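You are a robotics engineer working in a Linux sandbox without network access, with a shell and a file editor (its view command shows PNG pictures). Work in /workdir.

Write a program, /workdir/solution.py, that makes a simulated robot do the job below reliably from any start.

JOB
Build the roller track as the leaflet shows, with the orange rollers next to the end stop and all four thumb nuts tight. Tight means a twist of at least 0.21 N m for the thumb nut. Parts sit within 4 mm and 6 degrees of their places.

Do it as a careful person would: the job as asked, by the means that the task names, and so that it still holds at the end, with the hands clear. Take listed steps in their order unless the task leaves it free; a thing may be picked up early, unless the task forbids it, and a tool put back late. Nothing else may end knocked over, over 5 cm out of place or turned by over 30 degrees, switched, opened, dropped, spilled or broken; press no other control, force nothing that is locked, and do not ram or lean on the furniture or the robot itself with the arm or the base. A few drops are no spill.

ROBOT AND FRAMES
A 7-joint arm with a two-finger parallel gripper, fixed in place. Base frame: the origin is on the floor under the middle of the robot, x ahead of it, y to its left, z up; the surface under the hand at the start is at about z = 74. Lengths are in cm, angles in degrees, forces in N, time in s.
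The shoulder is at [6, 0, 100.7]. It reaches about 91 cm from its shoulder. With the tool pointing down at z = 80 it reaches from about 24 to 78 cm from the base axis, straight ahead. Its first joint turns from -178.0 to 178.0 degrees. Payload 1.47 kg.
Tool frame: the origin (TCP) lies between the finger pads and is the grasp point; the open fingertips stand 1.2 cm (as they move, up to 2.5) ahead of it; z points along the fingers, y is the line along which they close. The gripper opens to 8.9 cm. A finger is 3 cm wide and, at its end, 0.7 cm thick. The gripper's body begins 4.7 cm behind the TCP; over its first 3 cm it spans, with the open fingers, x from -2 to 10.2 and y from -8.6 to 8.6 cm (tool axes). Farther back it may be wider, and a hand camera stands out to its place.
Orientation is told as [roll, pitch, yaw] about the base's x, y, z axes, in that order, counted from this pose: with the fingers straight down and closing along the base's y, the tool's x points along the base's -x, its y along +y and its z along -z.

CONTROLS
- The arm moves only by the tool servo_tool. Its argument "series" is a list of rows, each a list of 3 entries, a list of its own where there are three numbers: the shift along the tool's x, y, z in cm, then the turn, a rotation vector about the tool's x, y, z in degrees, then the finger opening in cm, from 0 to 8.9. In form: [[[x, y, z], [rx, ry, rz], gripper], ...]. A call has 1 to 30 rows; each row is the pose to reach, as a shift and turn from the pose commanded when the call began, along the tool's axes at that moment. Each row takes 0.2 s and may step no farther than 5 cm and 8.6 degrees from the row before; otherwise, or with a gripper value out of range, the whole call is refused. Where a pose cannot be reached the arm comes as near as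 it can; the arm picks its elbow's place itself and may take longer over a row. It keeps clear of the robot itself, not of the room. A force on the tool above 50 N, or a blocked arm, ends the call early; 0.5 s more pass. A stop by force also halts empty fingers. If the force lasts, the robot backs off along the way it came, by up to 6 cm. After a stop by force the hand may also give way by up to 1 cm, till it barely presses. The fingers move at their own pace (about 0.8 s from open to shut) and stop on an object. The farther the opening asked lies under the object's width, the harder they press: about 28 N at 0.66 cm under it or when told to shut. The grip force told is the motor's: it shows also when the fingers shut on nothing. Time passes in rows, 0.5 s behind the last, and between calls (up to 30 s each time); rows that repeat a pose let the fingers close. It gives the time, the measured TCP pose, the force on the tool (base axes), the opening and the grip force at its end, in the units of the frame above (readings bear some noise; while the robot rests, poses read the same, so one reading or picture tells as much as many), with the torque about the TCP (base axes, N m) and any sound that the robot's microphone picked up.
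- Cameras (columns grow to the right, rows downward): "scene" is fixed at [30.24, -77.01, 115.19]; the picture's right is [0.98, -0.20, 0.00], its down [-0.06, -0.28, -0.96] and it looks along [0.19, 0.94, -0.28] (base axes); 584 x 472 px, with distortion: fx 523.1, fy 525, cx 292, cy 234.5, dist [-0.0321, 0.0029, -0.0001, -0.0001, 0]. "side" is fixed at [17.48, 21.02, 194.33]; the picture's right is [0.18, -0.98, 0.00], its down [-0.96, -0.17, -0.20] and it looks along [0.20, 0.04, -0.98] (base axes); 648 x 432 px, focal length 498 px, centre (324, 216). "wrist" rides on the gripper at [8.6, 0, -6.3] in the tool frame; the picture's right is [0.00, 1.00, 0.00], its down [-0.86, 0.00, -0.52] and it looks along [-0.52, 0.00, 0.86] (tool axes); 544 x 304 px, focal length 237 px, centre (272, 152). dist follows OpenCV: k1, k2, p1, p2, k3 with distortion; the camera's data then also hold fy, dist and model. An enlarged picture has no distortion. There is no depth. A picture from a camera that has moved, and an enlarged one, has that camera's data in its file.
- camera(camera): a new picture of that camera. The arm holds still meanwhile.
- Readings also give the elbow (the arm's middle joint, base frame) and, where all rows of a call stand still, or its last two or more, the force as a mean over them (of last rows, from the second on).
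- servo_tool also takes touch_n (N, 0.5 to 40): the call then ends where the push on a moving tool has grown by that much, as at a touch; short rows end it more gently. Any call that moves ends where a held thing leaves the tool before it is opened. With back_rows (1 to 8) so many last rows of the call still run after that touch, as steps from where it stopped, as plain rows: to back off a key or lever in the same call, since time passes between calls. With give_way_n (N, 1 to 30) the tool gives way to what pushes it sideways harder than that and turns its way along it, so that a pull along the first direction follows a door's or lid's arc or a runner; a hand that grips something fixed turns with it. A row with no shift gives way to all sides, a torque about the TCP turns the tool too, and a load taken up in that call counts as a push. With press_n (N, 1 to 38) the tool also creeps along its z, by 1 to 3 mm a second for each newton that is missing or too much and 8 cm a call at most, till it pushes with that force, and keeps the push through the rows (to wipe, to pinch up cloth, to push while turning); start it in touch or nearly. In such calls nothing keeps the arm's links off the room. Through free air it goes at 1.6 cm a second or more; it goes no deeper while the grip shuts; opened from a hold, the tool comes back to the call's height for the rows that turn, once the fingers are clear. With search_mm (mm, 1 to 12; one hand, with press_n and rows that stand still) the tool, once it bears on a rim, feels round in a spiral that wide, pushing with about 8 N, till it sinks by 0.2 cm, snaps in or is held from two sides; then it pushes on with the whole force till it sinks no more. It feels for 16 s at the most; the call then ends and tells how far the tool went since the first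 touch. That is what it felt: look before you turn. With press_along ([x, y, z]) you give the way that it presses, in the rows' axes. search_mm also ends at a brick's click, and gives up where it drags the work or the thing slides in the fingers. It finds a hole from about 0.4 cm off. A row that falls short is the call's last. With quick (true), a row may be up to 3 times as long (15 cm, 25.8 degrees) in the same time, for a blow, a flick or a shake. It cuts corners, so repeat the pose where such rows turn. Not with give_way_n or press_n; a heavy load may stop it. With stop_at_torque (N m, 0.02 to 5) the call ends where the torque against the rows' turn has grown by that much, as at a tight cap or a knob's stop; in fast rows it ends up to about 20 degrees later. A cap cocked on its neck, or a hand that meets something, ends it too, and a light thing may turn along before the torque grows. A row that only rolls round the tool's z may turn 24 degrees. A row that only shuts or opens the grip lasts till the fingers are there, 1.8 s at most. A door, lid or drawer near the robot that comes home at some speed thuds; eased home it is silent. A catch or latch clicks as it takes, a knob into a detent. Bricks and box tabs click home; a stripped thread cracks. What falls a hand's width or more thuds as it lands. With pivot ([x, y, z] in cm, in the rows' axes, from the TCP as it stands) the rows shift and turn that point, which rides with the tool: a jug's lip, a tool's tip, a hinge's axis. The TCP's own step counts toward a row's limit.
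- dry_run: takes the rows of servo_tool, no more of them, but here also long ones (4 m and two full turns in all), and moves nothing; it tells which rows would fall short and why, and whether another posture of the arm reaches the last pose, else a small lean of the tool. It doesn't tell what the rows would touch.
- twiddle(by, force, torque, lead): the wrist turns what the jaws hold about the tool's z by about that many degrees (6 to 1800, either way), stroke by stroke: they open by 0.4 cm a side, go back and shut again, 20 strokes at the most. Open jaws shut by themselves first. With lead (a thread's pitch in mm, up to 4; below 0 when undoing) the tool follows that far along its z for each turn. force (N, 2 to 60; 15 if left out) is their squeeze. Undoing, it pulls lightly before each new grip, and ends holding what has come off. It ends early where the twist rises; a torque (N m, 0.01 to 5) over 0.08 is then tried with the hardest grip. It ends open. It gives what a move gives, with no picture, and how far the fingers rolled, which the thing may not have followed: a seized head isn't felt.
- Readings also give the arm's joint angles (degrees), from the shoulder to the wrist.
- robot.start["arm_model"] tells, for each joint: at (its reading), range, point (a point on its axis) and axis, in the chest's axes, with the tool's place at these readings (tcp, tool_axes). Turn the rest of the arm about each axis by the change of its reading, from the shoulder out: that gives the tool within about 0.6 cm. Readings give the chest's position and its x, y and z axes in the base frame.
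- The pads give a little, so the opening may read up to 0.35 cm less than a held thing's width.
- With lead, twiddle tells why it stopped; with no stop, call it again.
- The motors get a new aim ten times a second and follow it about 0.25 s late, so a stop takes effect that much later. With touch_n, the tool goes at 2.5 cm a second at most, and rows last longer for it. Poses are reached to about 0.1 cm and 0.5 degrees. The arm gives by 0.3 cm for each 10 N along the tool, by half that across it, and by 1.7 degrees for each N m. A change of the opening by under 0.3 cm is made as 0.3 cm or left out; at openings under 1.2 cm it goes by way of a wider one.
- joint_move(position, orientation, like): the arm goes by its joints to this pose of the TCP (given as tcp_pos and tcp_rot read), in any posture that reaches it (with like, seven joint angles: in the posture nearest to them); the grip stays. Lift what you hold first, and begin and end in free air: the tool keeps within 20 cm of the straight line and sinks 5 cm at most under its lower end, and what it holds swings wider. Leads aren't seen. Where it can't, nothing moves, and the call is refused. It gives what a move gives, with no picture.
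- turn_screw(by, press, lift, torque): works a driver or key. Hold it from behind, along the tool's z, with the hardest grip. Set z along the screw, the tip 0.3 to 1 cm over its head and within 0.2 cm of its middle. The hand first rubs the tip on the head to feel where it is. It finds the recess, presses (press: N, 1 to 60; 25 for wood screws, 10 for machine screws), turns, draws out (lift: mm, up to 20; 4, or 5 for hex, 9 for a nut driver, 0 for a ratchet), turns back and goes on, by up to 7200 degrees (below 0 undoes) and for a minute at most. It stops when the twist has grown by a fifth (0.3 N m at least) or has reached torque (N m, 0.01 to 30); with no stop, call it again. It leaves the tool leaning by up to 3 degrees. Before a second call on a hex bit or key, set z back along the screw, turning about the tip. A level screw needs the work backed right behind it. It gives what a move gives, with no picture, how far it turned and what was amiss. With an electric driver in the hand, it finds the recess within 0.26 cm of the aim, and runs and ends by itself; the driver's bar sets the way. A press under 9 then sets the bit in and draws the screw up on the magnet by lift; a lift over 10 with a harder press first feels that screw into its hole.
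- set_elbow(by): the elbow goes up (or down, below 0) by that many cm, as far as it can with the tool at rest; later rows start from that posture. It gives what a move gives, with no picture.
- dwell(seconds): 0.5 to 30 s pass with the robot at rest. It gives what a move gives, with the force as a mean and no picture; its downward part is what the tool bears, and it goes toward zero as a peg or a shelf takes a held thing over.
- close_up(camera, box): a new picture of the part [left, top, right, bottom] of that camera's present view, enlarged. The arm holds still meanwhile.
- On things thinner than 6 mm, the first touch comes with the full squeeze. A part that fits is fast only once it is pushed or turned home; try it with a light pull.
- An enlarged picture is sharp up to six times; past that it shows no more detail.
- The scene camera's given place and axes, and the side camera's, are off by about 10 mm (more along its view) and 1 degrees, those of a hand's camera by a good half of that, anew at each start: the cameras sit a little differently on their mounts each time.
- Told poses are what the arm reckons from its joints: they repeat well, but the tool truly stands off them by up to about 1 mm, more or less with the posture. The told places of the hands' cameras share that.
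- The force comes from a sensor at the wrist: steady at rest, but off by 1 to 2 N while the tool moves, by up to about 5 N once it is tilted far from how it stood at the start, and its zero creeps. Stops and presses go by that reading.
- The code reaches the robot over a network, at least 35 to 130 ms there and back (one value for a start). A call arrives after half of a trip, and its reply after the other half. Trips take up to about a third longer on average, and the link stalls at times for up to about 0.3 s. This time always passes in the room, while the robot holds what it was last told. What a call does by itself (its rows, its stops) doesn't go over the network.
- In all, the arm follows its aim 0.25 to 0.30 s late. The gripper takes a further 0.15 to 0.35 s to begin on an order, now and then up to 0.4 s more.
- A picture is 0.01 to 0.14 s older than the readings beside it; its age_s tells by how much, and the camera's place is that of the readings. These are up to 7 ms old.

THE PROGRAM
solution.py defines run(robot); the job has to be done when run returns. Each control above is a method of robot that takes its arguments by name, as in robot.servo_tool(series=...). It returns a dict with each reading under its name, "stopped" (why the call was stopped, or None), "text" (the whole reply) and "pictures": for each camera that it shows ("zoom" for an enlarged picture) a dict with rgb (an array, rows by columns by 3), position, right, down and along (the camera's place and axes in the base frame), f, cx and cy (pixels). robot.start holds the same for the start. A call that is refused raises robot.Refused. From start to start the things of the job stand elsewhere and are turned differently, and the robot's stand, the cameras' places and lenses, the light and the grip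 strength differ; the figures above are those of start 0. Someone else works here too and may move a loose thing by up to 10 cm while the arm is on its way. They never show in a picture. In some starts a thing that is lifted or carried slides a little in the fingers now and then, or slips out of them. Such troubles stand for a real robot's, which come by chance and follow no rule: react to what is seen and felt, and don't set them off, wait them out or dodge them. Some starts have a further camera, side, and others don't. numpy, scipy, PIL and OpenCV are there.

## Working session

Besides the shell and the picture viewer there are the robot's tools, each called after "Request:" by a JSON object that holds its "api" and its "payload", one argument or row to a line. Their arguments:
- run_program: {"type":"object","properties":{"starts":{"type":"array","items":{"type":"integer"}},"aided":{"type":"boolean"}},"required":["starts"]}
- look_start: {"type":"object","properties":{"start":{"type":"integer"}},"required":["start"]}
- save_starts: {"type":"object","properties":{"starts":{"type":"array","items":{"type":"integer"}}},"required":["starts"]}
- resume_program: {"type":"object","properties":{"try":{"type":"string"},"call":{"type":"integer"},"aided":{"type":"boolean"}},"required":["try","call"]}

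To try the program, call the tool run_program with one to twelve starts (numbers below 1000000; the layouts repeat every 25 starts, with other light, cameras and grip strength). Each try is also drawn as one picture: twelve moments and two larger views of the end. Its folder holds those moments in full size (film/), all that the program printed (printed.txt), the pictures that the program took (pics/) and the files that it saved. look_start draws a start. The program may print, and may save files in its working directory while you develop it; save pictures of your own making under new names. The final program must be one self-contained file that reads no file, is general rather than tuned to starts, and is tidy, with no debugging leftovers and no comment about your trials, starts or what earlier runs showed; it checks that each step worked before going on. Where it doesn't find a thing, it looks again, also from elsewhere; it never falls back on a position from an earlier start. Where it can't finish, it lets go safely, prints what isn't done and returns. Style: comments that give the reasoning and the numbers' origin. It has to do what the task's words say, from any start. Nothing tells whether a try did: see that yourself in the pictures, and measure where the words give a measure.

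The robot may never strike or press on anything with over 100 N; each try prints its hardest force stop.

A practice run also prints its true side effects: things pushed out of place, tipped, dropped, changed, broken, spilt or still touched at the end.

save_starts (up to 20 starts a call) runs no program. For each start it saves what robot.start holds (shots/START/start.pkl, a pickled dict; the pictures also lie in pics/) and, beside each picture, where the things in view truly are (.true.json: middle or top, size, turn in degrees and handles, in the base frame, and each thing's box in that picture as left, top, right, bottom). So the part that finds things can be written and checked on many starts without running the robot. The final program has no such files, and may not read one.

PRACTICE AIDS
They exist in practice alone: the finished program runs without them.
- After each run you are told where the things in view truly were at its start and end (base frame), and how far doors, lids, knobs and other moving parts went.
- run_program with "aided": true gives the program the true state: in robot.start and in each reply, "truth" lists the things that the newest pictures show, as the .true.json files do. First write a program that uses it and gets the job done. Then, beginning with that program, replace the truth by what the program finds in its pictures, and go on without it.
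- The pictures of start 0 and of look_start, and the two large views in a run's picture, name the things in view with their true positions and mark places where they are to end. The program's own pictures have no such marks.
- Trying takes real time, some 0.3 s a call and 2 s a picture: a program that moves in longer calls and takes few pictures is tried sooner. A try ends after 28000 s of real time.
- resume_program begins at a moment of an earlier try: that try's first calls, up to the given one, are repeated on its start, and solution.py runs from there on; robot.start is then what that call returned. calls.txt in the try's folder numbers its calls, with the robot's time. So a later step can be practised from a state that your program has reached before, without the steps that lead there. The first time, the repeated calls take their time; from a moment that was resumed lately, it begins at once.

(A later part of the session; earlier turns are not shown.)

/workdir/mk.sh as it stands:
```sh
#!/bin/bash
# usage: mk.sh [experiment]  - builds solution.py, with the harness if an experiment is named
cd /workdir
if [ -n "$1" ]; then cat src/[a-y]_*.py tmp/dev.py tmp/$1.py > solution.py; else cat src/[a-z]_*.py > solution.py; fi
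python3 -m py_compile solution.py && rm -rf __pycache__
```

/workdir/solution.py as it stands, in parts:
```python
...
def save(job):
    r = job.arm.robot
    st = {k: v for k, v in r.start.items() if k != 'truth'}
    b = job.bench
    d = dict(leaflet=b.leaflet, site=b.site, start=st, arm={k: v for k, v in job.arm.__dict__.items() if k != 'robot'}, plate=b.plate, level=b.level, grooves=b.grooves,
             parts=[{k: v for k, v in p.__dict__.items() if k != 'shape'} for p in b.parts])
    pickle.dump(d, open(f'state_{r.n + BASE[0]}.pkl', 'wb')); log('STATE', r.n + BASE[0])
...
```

Request:
{"api": "run_program", "payload": {
  "starts": [22],
  "aided": true
}}

```text
start 22: the program ran to its end; ended at 967 s after 490 calls; force stops 0; side effects: none; picture: runs/076_start22/film.png
truly, at the start (base frame, cm): slotted side rail middle [60.6, 26.9, 75.8], turned 1.0 degrees; guide bar middle [59.5, 41.3, 74.8], turned 0.0 degrees; slotted side rail middle [60.0, 36.4, 75.8], turned -1.0 degrees; guide bar middle [67.6, 48.7, 74.8], turned 11.0 degrees; steel roller middle [44.7, -28.4, 76.2], turned 0.0 degrees; steel roller middle [55.4, -28.9, 76.2], turned 0.0 degrees; steel roller middle [60.8, -29.2, 76.2], turned 0.0 degrees; steel roller middle [71.6, -29.8, 76.2], turned 0.0 degrees; brake roller middle [50.0, -28.6, 76.2], turned 0.0 degrees; brake roller middle [66.2, -29.5, 76.2], turned 0.0 degrees; spacer sleeve middle [48.9, 4.8, 75.5], turned -64.0 degrees; spacer sleeve middle [77.5, -6.7, 75.5], turned 23.0 degrees; spacer sleeve middle [38.2, 34.7, 75.5], turned 160.0 degrees; spacer sleeve middle [43.1, 14.3, 75.5], turned 91.0 degrees; end stop middle [44.4, -15.1, 77.1], turned 84.0 degrees; thumb nut middle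 [46.6, 22.2, 74.8], turned -106.0 degrees
truly, at the end (base frame, cm): slotted side rail middle [72.0, 6.0, 76.6], turned 90.0 degrees; guide bar middle [72.0, 6.0, 82.2], turned 90.0 degrees; slotted side rail middle [55.0, 6.0, 76.6], turned 90.0 degrees; guide bar middle [55.0, 5.9, 82.2], turned 90.0 degrees; steel roller middle [63.5, 17.5, 77.5], turned -90.0 degrees; steel roller middle [63.5, 12.9, 77.5], turned -90.0 degrees; steel roller middle [63.6, 8.2, 77.5], turned -90.0 degrees; steel roller middle [63.4, 3.6, 77.5], turned -90.0 degrees; brake roller middle [63.5, -1.0, 77.5], turned -90.0 degrees; brake roller middle [63.6, -5.5, 77.5], turned -90.0 degrees; spacer sleeve middle [72.0, -9.1, 79.9], turned -80.0 degrees; spacer sleeve middle [72.0, 21.0, 79.9], turned 8.0 degrees; spacer sleeve middle [55.0, -9.1, 79.9], turned 99.0 degrees; spacer sleeve middle [55.0, 21.0, 79.9], turned 105.0 degrees; end stop middle [63.5, -9.0, 77.9], turned 90.0 degrees; thumb nut middle [72.0, 21.0, 84.5], turned -47.0 degrees
[250] Trouble: the sleeve is no longer where it was
[490] The track is built; its nuts bear 0.30, 0.30, 0.30, 0.30 N m.
```

```bash
cd /workdir; awk '/ERRAND/{f=1} f{print; n++} n>22{exit}' runs/076_start22/log.txt | cut -c1-200; grep -n "LEAFLET" runs/076_start22/log.txt
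```

```text
ERRAND sleeve (np.float64(1.0), np.float64(1.0), array([12.65, 13.98,  0.7 ]), array([-24. , -17. ,   0.7])) cpu64.3
  #263 t531 servo 27  p[13.2  13.62  6.82] F[0.3, 0.0, -0.3] M[0.0, 0.03, 0.0] w3.23 g0.1 J[-8, 60, 0, 51, 6, 67, -70] 
  #264 t532 servo 4  p[13.17 13.7   6.35] F[0.7, -0.2, -0.2] M[0.04, 0.11, 0.01] w3.23 g0.0 J[-8, 61, 0, 49, 6, 68, -70] 
  #265 t535 servo 12 {'touch_n': 5} p[12.82 13.89  2.79] F[0.6, -0.1, -0.2] M[0.03, 0.09, 0.02] w3.23 g0.0 J[-7, 64, 0, 51, 6, 63, -70] 
  #266 t537 servo 4  p[12.82 13.9   2.79] F[0.7, -0.1, -0.2] M[0.02, 0.1, 0.01] w1.95 g27.6 J[-7, 64, 0, 51, 6, 63, -70] 
INSPECT sleeve [ 0.03 -0.04  0.04] [ 0.5   0.33 -0.  ] q0.94 TRUE[0.1  0.04 0.07] yaw24.0 tilt0
  #268 t544 servo 30  p[  1.23 -16.11   6.69] F[0.3, -0.2, -0.3] M[0.04, 0.04, 0.02] w1.95 g27.8 J[-5, 3, 10, 143, 9, 31, -62] 
  #269 t549 servo 19  p[-23.82 -17.03   5.5 ] F[0.2, -0.2, -0.5] M[0.04, 0.03, 0.01] w1.95 g27.6 J[18, 18, 18, 126, -6, 31, -21] 
  #270 t552 servo 15 {'touch_n': 4} p[-23.8  -17.09   2.85] F[0.3, -0.4, 0.4] M[0.03, 0.04, 0.01] w1.95 g28.0 J[19, 22, 17, 127, -8, 27, -19] stopped in row 15: the force on the tool changed by as muc
  #271 t554 servo 4  p[-23.8  -17.09   2.84] F[0.4, -0.2, 0.1] M[0.03, 0.06, 0.01] w2.57 g0.1 J[19, 22, 17, 127, -8, 27, -19] 
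  #272 t556 servo 7  p[-23.4  -17.38   6.8 ] F[0.2, -0.2, -0.3] M[0.03, 0.03, 0.01] w2.57 g0.0 J[17, 16, 18, 127, -4, 32, -21] 
  #273 t560 servo 16  p[-23.21 -18.03  14.28] F[0.5, -0.1, -0.3] M[0.02, 0.06, 0.01] w3.17 g0.0 J[16, 0, 20, 138, 1, 24, -1] 
RECOGNISE 19 cpu1.6
PLAN sleeve at [-23.97 -17.     0.7 ] p-0 tip[ 0.   0.  -0.5] r0/0 sw-6/-3 o3.2 cpu1.0
  #278 t566 servo 15  p[-23.98 -16.98   6.68] F[0.2, -0.1, 0.2] M[0.02, 0.04, -0.01] w3.17 g0.0 J[18, 20, 18, 120, -9, 42, 13] 
MEASURE sleeve loose [ 0. -0.  0.] [0. 0. 0.] q0.99 TRUE[0.03 0.11 0.01] yaw23.0 tilt0
  #280 t568 servo 4  p[-23.98 -16.99   6.2 ] F[0.2, -0.2, -0.4] M[0.04, 0.04, 0.01] w3.17 g0.2 J[19, 20, 18, 120, -9, 41, 13] 
  #281 t571 servo 12 {'touch_n': 5} p[-23.94 -17.02   2.69] F[0.2, -0.3, -0.3] M[0.05, 0.03, 0.01] w3.17 g0.1 J[20, 25, 17, 120, -12, 37, 15] 
  #282 t573 servo 4  p[-23.94 -17.02   2.7 ] F[0.3, -0.4, 0.0] M[0.07, 0.03, 0.0] w2.01 g27.9 J[20, 25, 17, 120, -12, 37, 15] 
INSPECT sleeve [ 0.04 -0.05  0.03] [ 0.09 -0.52  0.  ] q0.98 TRUE[ 0.05  0.11 -0.04] yaw23.0 tilt0
  #284 t579 servo 25  p[-14.92   8.42  14.14] F[0.4, -0.2, -0.2] M[0.03, 0.06, 0.0] w2.01 g27.8 J[13, 52, 10, 52, -8, 76, 6] 
TRACK  [0.01 0.08 0.  ] [0.   0.   0.08] q0.75 max0.10 cpu0.2
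INSPECT sleeve [ 0.01 -0.    0.01] [-0.02 -0.02 -0.  ] q0.94 TRUE[ 0.03  0.04 -0.01] yaw8.0 tilt0
21:LEAFLET [-5.63 17.96 -0.8 ] [ 0.    0.   -2.82] 0.7916666666666666
```

```bash
cd /workdir; ./mk.sh; awk 'length>120 {print FILENAME": "FNR}' solution.py; grep -n -i "truth\|pickle\|open(\|debug\|TODO\|start [0-9]\|trial" solution.py; tail -5 solution.py; ls runs | tail -4; diff -r tmp/src_075 src; rm -rf tmp/src_077; cp -r src tmp/src_077; md5sum solution.py
```

```text
            print(f'The track is built; its nuts bear {twists} N m.')


def run(robot):
    Job(robot).run()
075_start23
075_start24
075_start600
076_start22
diff -r tmp/src_075/e_bench.py src/e_bench.py
16c16
< LEAFLET_BOX = frame(axes=LEAN) @ frame((0, 8.5, 16)), np.array([22.5, 10, 16])  # with its prop and a margin
---
> LEAFLET_BOX = frame(axes=LEAN) @ frame((0, 8.5, 16)), np.array([21, 8.5, 16])  # with its prop
51c51,53
<     def obstacles(self, without=None):
---
>     def obstacles(self, without=None, margin=1.5):
>         """The bench, the leaflet and all else, as boxes.  The leaflet is easily knocked over, so it gets a margin."""
>         leaflet = LEAFLET_BOX[0], LEAFLET_BOX[1] + margin * (X + Y)
53c55
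<         return (placed(self.site, [BENCH_TOP]) + placed(self.leaflet, [LEAFLET_BOX]) + placed(self.plate, PLATE_BOXES)
---
>         return (placed(self.site, [BENCH_TOP]) + placed(self.leaflet, [leaflet]) + placed(self.plate, PLATE_BOXES)
diff -r tmp/src_075/f_plan.py src/f_plan.py
240,241c240,243
<         their edge and its top 0.5 inside their tips, which may stay over the plate's or the tray's rim."""
<         obstacles, hand, fingers = self.bench.obstacles(part), hand_skin(RING_OPENING), skin(finger_boxes(2), 99)
---
>         their edge and its top 0.5 inside their tips.  Held higher, the hand clears the rim of the plate
>         or the tray (0.8), or a stud."""
>         opening = GRIPS[part.name][0] + 1.2 if part.round else RING_OPENING
>         obstacles, hand, fingers = self.bench.obstacles(part, 0.7), hand_skin(opening), skin(finger_boxes(2), 99)
247,248c249,250
<         for heading, pitch, offset, rim in itertools.product(range(0, 360, 15), range(-24, 25, 6),
<                                                              np.linspace(-1.2, 1.2, 5), (0, 0.8)):
---
>         for heading, pitch, offset, rise in itertools.product(range(0, 360, 15), range(-30, 31, 6),
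>                                                               np.linspace(-1.2, 1.2, 5), (0, 0.8, 1.6)):
250c252
<             tool = tool @ frame(Z * (floor + rim - apply(tool, fingers)[:, 2].min()) / tool[2, 2])
---
>             tool = tool @ frame(Z * (floor + rise - apply(tool, fingers)[:, 2].min()) / tool[2, 2])
252c254
<                 cost = abs(pitch) / 20 + abs(offset) + 2 * rim + strain(tool)
---
>                 cost = abs(pitch) / 20 + abs(offset) + 2 * rise + strain(tool)
258c260
<                 return Grasp(part, Seat(part.name, end, 2.0), inv(tool) @ part.pose, part.pose, end, None, RING_OPENING)
---
>                 return Grasp(part, Seat(part.name, end, 2.0), inv(tool) @ part.pose, part.pose, end, None, opening)
948bac4d14f037ff5f0cae6936aa4f17  solution.py
```

```bash
cd /workdir; md5sum solution.py; wc -l solution.py; python3 -c "import ast;ast.parse(open('solution.py').read())"
```

```text
948bac4d14f037ff5f0cae6936aa4f17  solution.py
1976 solution.py
```

Request:
{"api": "run_program", "payload": {
  "starts": [622,618,603,616]
}}

```text
start 622: the program ran to its end; ended at 2177 s after 933 calls; force stops 0; side effects: none; picture: runs/077_start622/film.png
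truly, at the start (base frame, cm): slotted side rail middle [60.6, 26.9, 75.8], turned 1.0 degrees; guide bar middle [59.5, 41.3, 74.8], turned 0.0 degrees; slotted side rail middle [60.0, 36.4, 75.8], turned -1.0 degrees; guide bar middle [67.6, 48.7, 74.8], turned 11.0 degrees; steel roller middle [44.7, -28.4, 76.2], turned 0.0 degrees; steel roller middle [55.4, -28.9, 76.2], turned 0.0 degrees; steel roller middle [60.8, -29.2, 76.2], turned 0.0 degrees; steel roller middle [71.6, -29.8, 76.2], turned 0.0 degrees; brake roller middle [50.0, -28.6, 76.2], turned 0.0 degrees; brake roller middle [66.2, -29.5, 76.2], turned 0.0 degrees; spacer sleeve middle [48.9, 4.8, 75.5], turned -64.0 degrees; spacer sleeve middle [77.5, -6.7, 75.5], turned 23.0 degrees; spacer sleeve middle [38.2, 34.7, 75.5], turned 160.0 degrees; spacer sleeve middle [43.1, 14.3, 75.5], turned 91.0 degrees; end stop middle [44.4, -15.1, 77.1], turned 84.0 degrees; thumb nut middle [46.6, 22.2, 74.8], turned -106.0 degrees
truly, at the end (base frame, cm): slotted side rail middle [72.0, 6.0, 76.6], turned 90.0 degrees; guide bar middle [72.0, 6.0, 82.2], turned 90.0 degrees; slotted side rail middle [55.0, 6.0, 76.6], turned 90.0 degrees; guide bar middle [55.0, 6.0, 82.2], turned 90.0 degrees; steel roller middle [63.5, 17.5, 77.5], turned -90.0 degrees; steel roller middle [63.6, 13.0, 77.5], turned -90.0 degrees; steel roller middle [63.5, 8.4, 77.5], turned -90.0 degrees; steel roller middle [63.5, 3.7, 77.5], turned -90.0 degrees; brake roller middle [63.5, -0.9, 77.5], turned -90.0 degrees; brake roller middle [63.4, -5.5, 77.5], turned -90.0 degrees; spacer sleeve middle [72.0, 21.0, 79.9], turned -52.0 degrees; spacer sleeve middle [55.0, 21.0, 79.9], turned 22.0 degrees; spacer sleeve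 middle [55.0, -9.0, 79.9], turned 98.0 degrees; spacer sleeve middle [71.9, -9.0, 79.9], turned 60.0 degrees; end stop middle [63.5, -8.9, 77.9], turned 90.0 degrees; thumb nut middle [72.0, 21.0, 83.8], turned -87.0 degrees
The track is built; its nuts bear 0.40, 0.35, 0.40, 0.42 N m.

start 618: the program ran to its end; ended at 1962 s after 839 calls; force stops 0; side effects: none; picture: runs/077_start618/film.png
truly, at the start (base frame, cm): slotted side rail middle [59.0, 28.4, 75.8], turned 0.0 degrees; guide bar middle [63.1, 40.8, 74.8], turned -180.0 degrees; slotted side rail middle [59.8, 34.2, 75.8], turned 7.0 degrees; guide bar middle [60.3, 51.1, 74.8], turned -17.0 degrees; steel roller middle [51.2, -33.7, 76.2], turned 0.0 degrees; steel roller middle [61.4, -30.2, 76.2], turned 0.0 degrees; steel roller middle [66.6, -28.5, 76.2], turned 0.0 degrees; steel roller middle [76.8, -25.0, 76.2], turned 0.0 degrees; brake roller middle [56.3, -32.0, 76.2], turned 0.0 degrees; brake roller middle [71.7, -26.7, 76.2], turned 0.0 degrees; spacer sleeve middle [50.4, 5.4, 75.5], turned -173.0 degrees; spacer sleeve middle [38.6, 36.8, 75.5], turned -17.0 degrees; spacer sleeve middle [46.8, 12.4, 75.5], turned -139.0 degrees; spacer sleeve middle [42.3, -12.7, 75.5], turned 150.0 degrees; end stop middle [46.4, -7.4, 77.1], turned -2.0 degrees; thumb nut middle [38.4, 24.4, 74.8], turned -57.0 degrees
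truly, at the end (base frame, cm): slotted side rail middle [72.0, 5.9, 76.6], turned 90.0 degrees; guide bar middle [71.9, 6.0, 82.2], turned -90.0 degrees; slotted side rail middle [55.0, 5.9, 76.6], turned 90.0 degrees; guide bar middle [54.9, 6.0, 82.2], turned 90.0 degrees; steel roller middle [63.5, 17.4, 77.5], turned -90.0 degrees; steel roller middle [63.4, 12.8, 77.5], turned -90.0 degrees; steel roller middle [63.5, 8.2, 77.5], turned -90.0 degrees; steel roller middle [63.4, 3.6, 77.5], turned 90.0 degrees; brake roller middle [63.4, -1.0, 77.5], turned -90.0 degrees; brake roller middle [63.5, -5.6, 77.5], turned -90.0 degrees; spacer sleeve middle [72.0, -9.0, 79.9], turned 174.0 degrees; spacer sleeve middle [55.0, 20.9, 79.9], turned -34.0 degrees; spacer sleeve middle [72.0, 20.9, 79.9], turned -141.0 degrees; spacer sleeve middle [54.9, -9.1, 79.9], turned 148.0 degrees; end stop middle [63.4, -9.0, 77.9], turned 90.0 degrees; thumb nut middle [55.0, 21.0, 83.8], turned -32.0 degrees
The track is built; its nuts bear 0.44, 0.52, 0.37, 0.58 N m.

start 603: the program ran to its end; ended at 2225 s after 963 calls; force stops 0; side effects: none; picture: runs/077_start603/film.png
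truly, at the start (base frame, cm): slotted side rail middle [71.2, 29.6, 75.8], turned -1.0 degrees; guide bar middle [64.0, 40.4, 74.8], turned 0.0 degrees; slotted side rail middle [75.9, 34.7, 75.8], turned -179.0 degrees; guide bar middle [68.5, 51.9, 74.8], turned 28.0 degrees; steel roller middle [56.9, -33.2, 76.2], turned 0.0 degrees; steel roller middle [67.6, -31.7, 76.2], turned 0.0 degrees; steel roller middle [73.0, -31.0, 76.2], turned 0.0 degrees; steel roller middle [83.7, -29.5, 76.2], turned 0.0 degrees; brake roller middle [62.3, -32.4, 76.2], turned 0.0 degrees; brake roller middle [78.4, -30.2, 76.2], turned 0.0 degrees; spacer sleeve middle [48.1, -3.0, 75.5], turned -176.0 degrees; spacer sleeve middle [61.7, -15.6, 75.5], turned 156.0 degrees; spacer sleeve middle [59.9, 23.7, 75.5], turned 38.0 degrees; spacer sleeve middle [68.4, -14.5, 75.5], turned -103.0 degrees; end stop middle [55.3, -11.1, 77.1], turned 11.0 degrees; thumb nut middle [51.8, 23.1, 74.8], turned 15.0 degrees
truly, at the end (base frame, cm): slotted side rail middle [82.1, 6.1, 76.6], turned 90.0 degrees; guide bar middle [82.0, 6.0, 82.2], turned 90.0 degrees; slotted side rail middle [65.0, 6.0, 76.6], turned -90.0 degrees; guide bar middle [65.1, 6.1, 82.2], turned 90.0 degrees; steel roller middle [73.6, 17.5, 77.5], turned -90.0 degrees; steel roller middle [73.6, 12.9, 77.5], turned -89.0 degrees; steel roller middle [73.6, 8.3, 77.5], turned -90.0 degrees; steel roller middle [73.6, 3.7, 77.5], turned -89.0 degrees; brake roller middle [73.6, -0.9, 77.5], turned -90.0 degrees; brake roller middle [73.7, -5.5, 77.5], turned -90.0 degrees; spacer sleeve middle [65.0, 21.0, 79.9], turned -160.0 degrees; spacer sleeve middle [65.0, -9.0, 79.9], turned 141.0 degrees;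 spacer sleeve middle [82.0, 21.0, 79.9], turned 54.0 degrees; spacer sleeve middle [82.0, -9.0, 79.9], turned -151.0 degrees; end stop middle [73.6, -9.0, 77.9], turned 90.0 degrees; thumb nut middle [65.0, 21.0, 83.8], turned 28.0 degrees
The track is built; its nuts bear 0.44, 0.37, 0.67, 0.40 N m.

start 616: the program ran to its end; ended at 2246 s after 979 calls; force stops 0; side effects: none; picture: runs/077_start616/film.png
truly, at the start (base frame, cm): slotted side rail middle [63.3, 13.6, 75.8], turned 180.0 degrees; guide bar middle [64.6, 25.1, 74.8], turned 1.0 degrees; slotted side rail middle [68.1, 19.4, 75.8], turned 0.0 degrees; guide bar middle [72.0, 33.6, 74.8], turned 12.0 degrees; steel roller middle [52.2, -45.1, 76.2], turned 0.0 degrees; steel roller middle [62.9, -43.8, 76.2], turned 0.0 degrees; steel roller middle [68.3, -43.1, 76.2], turned 0.0 degrees; steel roller middle [79.0, -41.7, 76.2], turned 0.0 degrees; brake roller middle [57.6, -44.5, 76.2], turned 0.0 degrees; brake roller middle [73.7, -42.4, 76.2], turned 0.0 degrees; spacer sleeve middle [60.1, 8.0, 75.5], turned 4.0 degrees; spacer sleeve middle [55.6, -5.4, 75.5], turned 172.0 degrees; spacer sleeve middle [62.5, -30.6, 75.5], turned 27.0 degrees; spacer sleeve middle [50.2, -15.2, 75.5], turned -125.0 degrees; end stop middle [50.9, -25.2, 77.1], turned -153.0 degrees; thumb nut middle [51.6, 5.6, 74.8], turned 94.0 degrees
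truly, at the end (base frame, cm): slotted side rail middle [82.0, -9.1, 76.6], turned 90.0 degrees; guide bar middle [82.0, -9.1, 82.2], turned -90.0 degrees; slotted side rail middle [65.0, -9.1, 76.6], turned -90.0 degrees; guide bar middle [65.0, -9.0, 82.2], turned -90.0 degrees; steel roller middle [73.4, 2.4, 77.5], turned -90.0 degrees; steel roller middle [73.3, -2.3, 77.5], turned -90.0 degrees; steel roller middle [73.3, -6.8, 77.5], turned -90.0 degrees; steel roller middle [73.5, -11.4, 77.5], turned -90.0 degrees; brake roller middle [73.5, -16.0, 77.5], turned -90.0 degrees; brake roller middle [73.5, -20.6, 77.5], turned -90.0 degrees; spacer sleeve middle [82.0, 6.0, 79.9], turned 33.0 degrees; spacer sleeve middle [65.0, 5.9, 79.9], turned 171.0 degrees; spacer sleeve middle [81.9, -24.1, 79.9], turned 12.0 degrees; spacer sleeve middle [64.9, -24.1, 79.9], turned -127.0 degrees; end stop middle [73.4, -24.1, 77.9], turned -90.0 degrees; thumb nut middle [65.0, 5.9, 83.8], turned 113.0 degrees
Trouble: the bar does not go in
The track is built; its nuts bear 0.39, 0.38, 0.60, 0.41 N m.
```

```bash
cd /workdir; cat runs/077_start616/printed.txt; ls runs/077_start616; ls runs/077_start616/film; grep -n "does not go in" solution.py
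```

```text
Trouble: the bar does not go in
The track is built; its nuts bear 0.39, 0.38, 0.60, 0.41 N m.
calls.txt
film
film.png
pics
printed.txt
solution.py
00_0s.png
01_58s.png
02_139s.png
03_230s.png
04_333s.png
05_546s.png
06_770s.png
07_1116s.png
08_1305s.png
09_1610s.png
10_1888s.png
11_2246s.png
1710:                raise Trouble(f'the {seat.name} does not go in')
```

View /workdir/runs/077_start616/film.png

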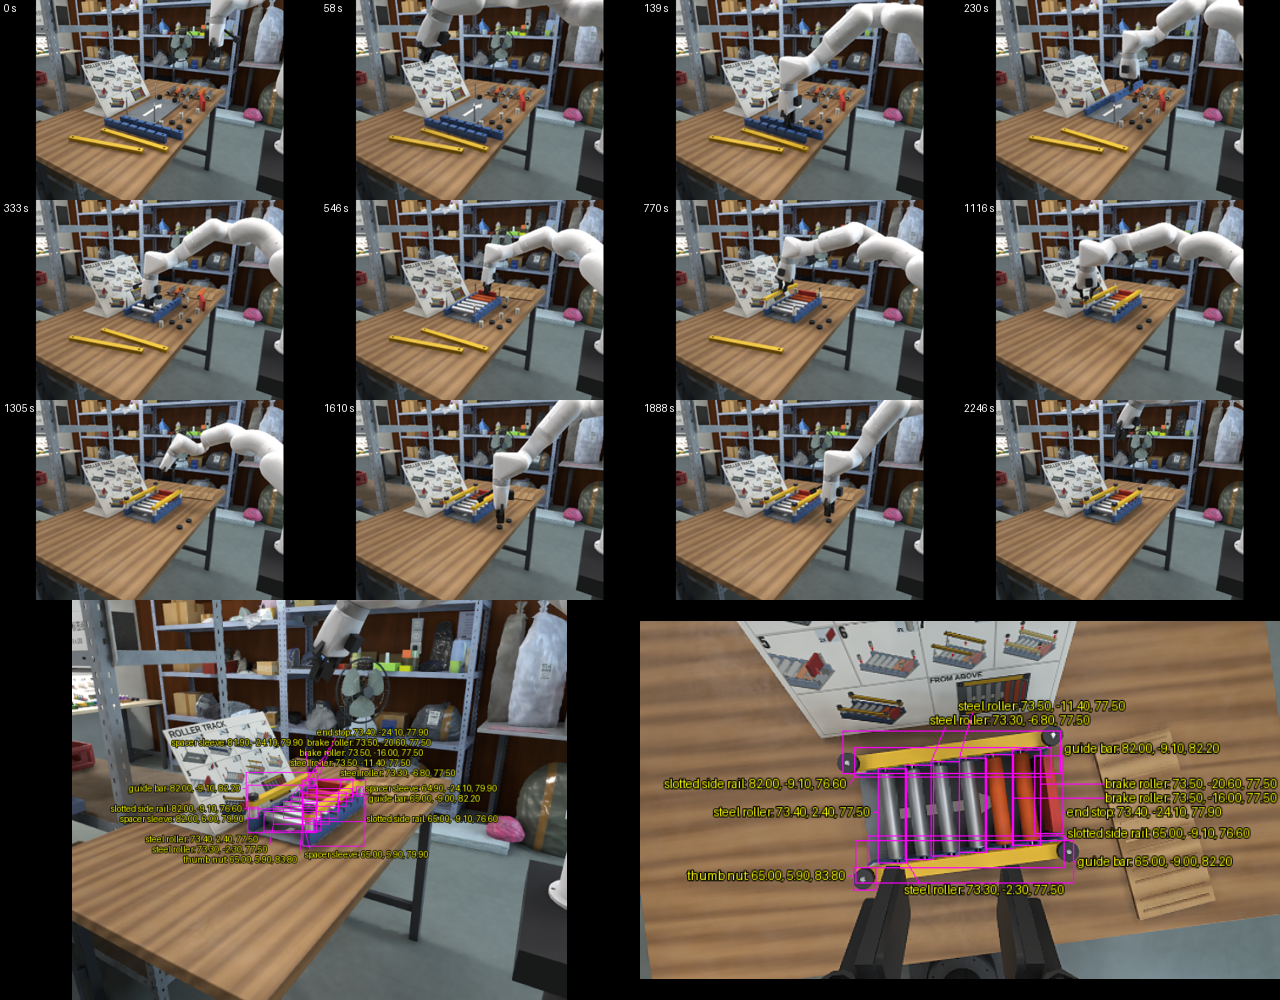

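```bash
cd /workdir; python3 - <<'E'
from PIL import Image
ims=[Image.open(f'runs/077_start{s}/film.png').crop((640,600,1280,1000)) for s in (622,618,603,616)]
W=Image.new('RGB',(1280,800))
for i,m in enumerate(ims): W.paste(m,((i%2)*640,(i//2)*400))
W.save('tmp/ends_077.png')
E
for s in 622 618 603 616; do echo == $s; cat runs/077_start$s/printed.txt; cmp runs/077_start$s/solution.py solution.py && echo same file; grep -ci "thud\|crack" runs/077_start$s/calls.txt; done; sed -n 1685,1720p solution.py
```

```text
== 622
The track is built; its nuts bear 0.40, 0.35, 0.40, 0.42 N m.
same file
0
== 618
The track is built; its nuts bear 0.44, 0.52, 0.37, 0.58 N m.
same file
0
== 603
The track is built; its nuts bear 0.44, 0.37, 0.67, 0.40 N m.
same file
0
== 616
Trouble: the bar does not go in
The track is built; its nuts bear 0.39, 0.38, 0.60, 0.41 N m.
same file
0
        self.arm.move(self.tool_over(seat.rise + 0.5)[0])

    def descend(self, lowest, aside=0.0):
        """Down the planned line, until the part touches something."""
        heights = [*np.arange(self.height() - 0.1, lowest, -0.2), lowest, lowest]
        self.arm.follow([shifted(self.tool_over(height)[0], aside) for height in heights], touch_n=5)
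        self.confirm_grip()

    def lower(self, seat, lowest):
        """Down to a height over the seat; where the part catches, the hand feels its way on."""
        arm, aside = self.arm, np.zeros(3)
        while True:
            before = self.height()
            self.descend(lowest - 0.4, aside)
            caught = self.height()
            if caught > lowest + 0.2:
                arm.feel(7)
            if seat.name not in ROLLERS:  # a roller that tips as one end catches would seem to have slid
                self.inspect()
            if self.height() > max(lowest + 0.45, caught - 0.3):
                arm.feel(9, search_mm=4)
            elif self.height() < lowest + 0.45:
                return
            aside = (arm.pose - self.tool_over(self.height())[0])[:3, 3] * [1, 1, 0]
            if self.height() > before - 0.2 or norm(aside) > 0.7:  # more than slips and errors explain
                raise Trouble(f'the {seat.name} does not go in')

    def hook(self, seat, tilt):
        """A tipped part goes onto the studs' threads until it wedges.  Tipping the hand further
        rocks it upright between the fingertips, and friction keeps it so as the hand comes back."""
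        grasp, hold, shank = self.held, self.held.hold, seat.rise - THREAD_LENGTH
        self.lower(seat, seat.rise - min(THREAD_PLAY / np.radians(tilt), THREAD_LENGTH) - 0.1)
        for _ in range(2):
            pose = shifted(grasp.end, Z * self.height())
            engaged = min(seat.rise - self.height(), 2 * grasp.part.shape.half[2])
            further = tilt + np.degrees(THREAD_PLAY / engaged) + 1.5  # 1.5 of it springs back
```

View /workdir/tmp/ends_077.png

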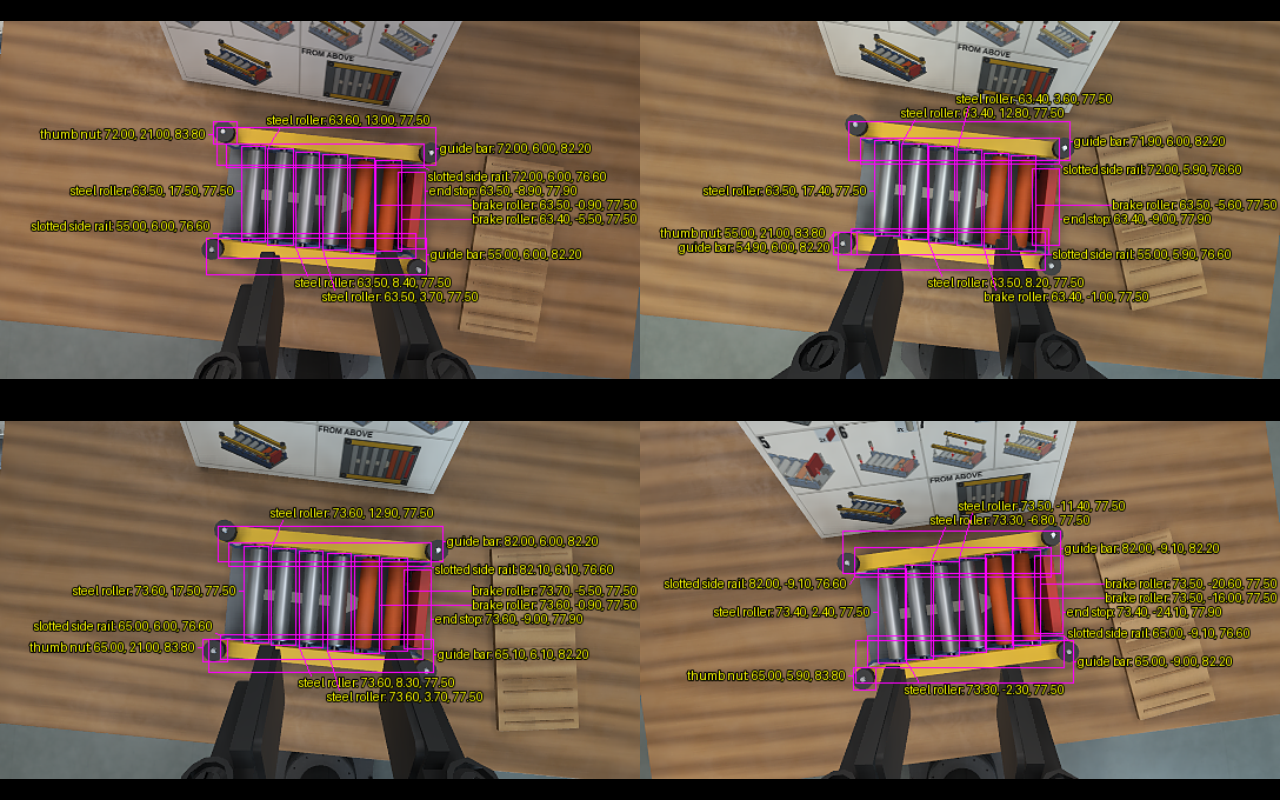

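```bash
cd /workdir; ls -d runs/* | tail -60 | tr '\n' ' '; echo; for d in $(ls -d runs/*); do if [ -f $d/solution.py ] && ! grep -q "truth" $d/solution.py; then echo "== $d: $(tail -n 4 $d/printed.txt | cut -c1-170 | tr '\n' '|')"; fi; done | tail -40
```

```text
runs/061_start231 runs/061_start232 runs/061_start233 runs/061_start234 runs/061_start235 runs/061_start236 runs/062_start201 runs/063_start12 runs/063_start13 runs/063_start14 runs/063_start15 runs/064_start225 runs/065_start225 runs/066_start225 runs/067_start250 runs/067_start251 runs/067_start252 runs/067_start253 runs/067_start254 runs/067_start255 runs/067_start256 runs/067_start257 runs/067_start258 runs/067_start259 runs/067_start260 runs/067_start261 runs/068_start275 runs/068_start278 runs/068_start284 runs/068_start286 runs/069_start286 runs/070_start275 runs/071_start286 runs/072_start303 runs/072_start304 runs/072_start305 runs/072_start307 runs/072_start309 runs/072_start311 runs/072_start313 runs/072_start314 runs/073_start16 runs/073_start17 runs/073_start18 runs/073_start19 runs/073_start20 runs/074_start14 runs/074_start18 runs/074_start309 runs/074_start311 runs/075_start21 runs/075_start22 runs/075_start23 runs/075_start24 runs/075_start600 runs/076_start22 runs/077_start603 runs/077_start616 runs/077_start618 runs/077_start622 
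== runs/002_start0: {'stopped': None, 'text': 'time_s: 0.0\ntcp_pos: [39.94, 35.49, 106.96]\ntcp_rot: [-0.1, 0.0, -0.2]\nforce: [0.0, 0.0, 0.0]\nmoment: [0.0, 0.0, 0.0]\ngripper_width: 8.89\|3.33 times; it has an f, cx and cy of its own|['Refused', '__class__', '__delattr__', '__dict__', '__dir__', '__doc__', '__eq__', '__firstlineno__', '__format__', '__ge__', '__getattr__', '__getattribute__', '__getst|
== runs/003_start0: 8.10 times; it has an f, cx and cy of its own|8.10 times; it has an f, cx and cy of its own|8.10 times; it has an f, cx and cy of its own|8.10 times; it has an f, cx and cy of its own|
== runs/063_start12: Trouble: the rail is not in the fingers|The track is built; its nuts bear 0.40, 0.50, 0.41, 0.44 N m.|
== runs/063_start13: The track is built; its nuts bear 0.37, 0.38, 0.30, 0.37 N m.|
== runs/063_start14: Trouble: the nut cannot be gripped as its place needs|Trouble: the nut is not where it was|Stopped: six tries at one step have failed|Not done: fit nut|
== runs/063_start15: The track is built; its nuts bear 0.38, 0.42, 0.40, 0.39 N m.|
== runs/073_start16: Trouble: the base plate was not seen well enough|The track is built; its nuts bear 0.51, 0.49, 0.37, 0.40 N m.|
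== runs/073_start17: The track is built; its nuts bear 0.49, 0.42, 0.44, 0.39 N m.|
== runs/073_start18: Trouble: no viewpoint within reach|Trouble: the nut is not where it was|Stopped: six tries at one step have failed|Not done: fit nut|
== runs/073_start19: Trouble: the nut is not in the fingers|The track is built; its nuts bear 0.39, 0.36, 0.43, 0.36 N m.|
== runs/073_start20: The track is built; its nuts bear 0.37, 0.52, 0.55, 0.38 N m.|
== runs/075_start21: The track is built; its nuts bear 0.55, 0.42, 0.41, 0.42 N m.|
== runs/075_start22: Trouble: the sleeve cannot be gripped as its place needs|Trouble: the sleeve cannot be gripped as its place needs|Stopped: six tries at one step have failed|Not done: fit sleeve, fit sleeve, fit sleeve, fit bar, fit bar, fit nut, fit nut, fit nut, fit nut|
== runs/075_start23: Trouble: the sleeve is no longer where it was|The track is built; its nuts bear 0.34, 0.32, 0.42, 0.39 N m.|
== runs/075_start24: Trouble: the bar is not in the fingers|The track is built; its nuts bear 0.42, 0.47, 0.42, 0.44 N m.|
== runs/075_start600: Trouble: the rail is no longer where it was|The track is built; its nuts bear 0.40, 0.46, 0.40, 0.34 N m.|
== runs/077_start603: The track is built; its nuts bear 0.44, 0.37, 0.67, 0.40 N m.|
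== runs/077_start616: Trouble: the bar does not go in|The track is built; its nuts bear 0.39, 0.38, 0.60, 0.41 N m.|
== runs/077_start618: The track is built; its nuts bear 0.44, 0.52, 0.37, 0.58 N m.|
== runs/077_start622: The track is built; its nuts bear 0.40, 0.35, 0.40, 0.42 N m.|
```

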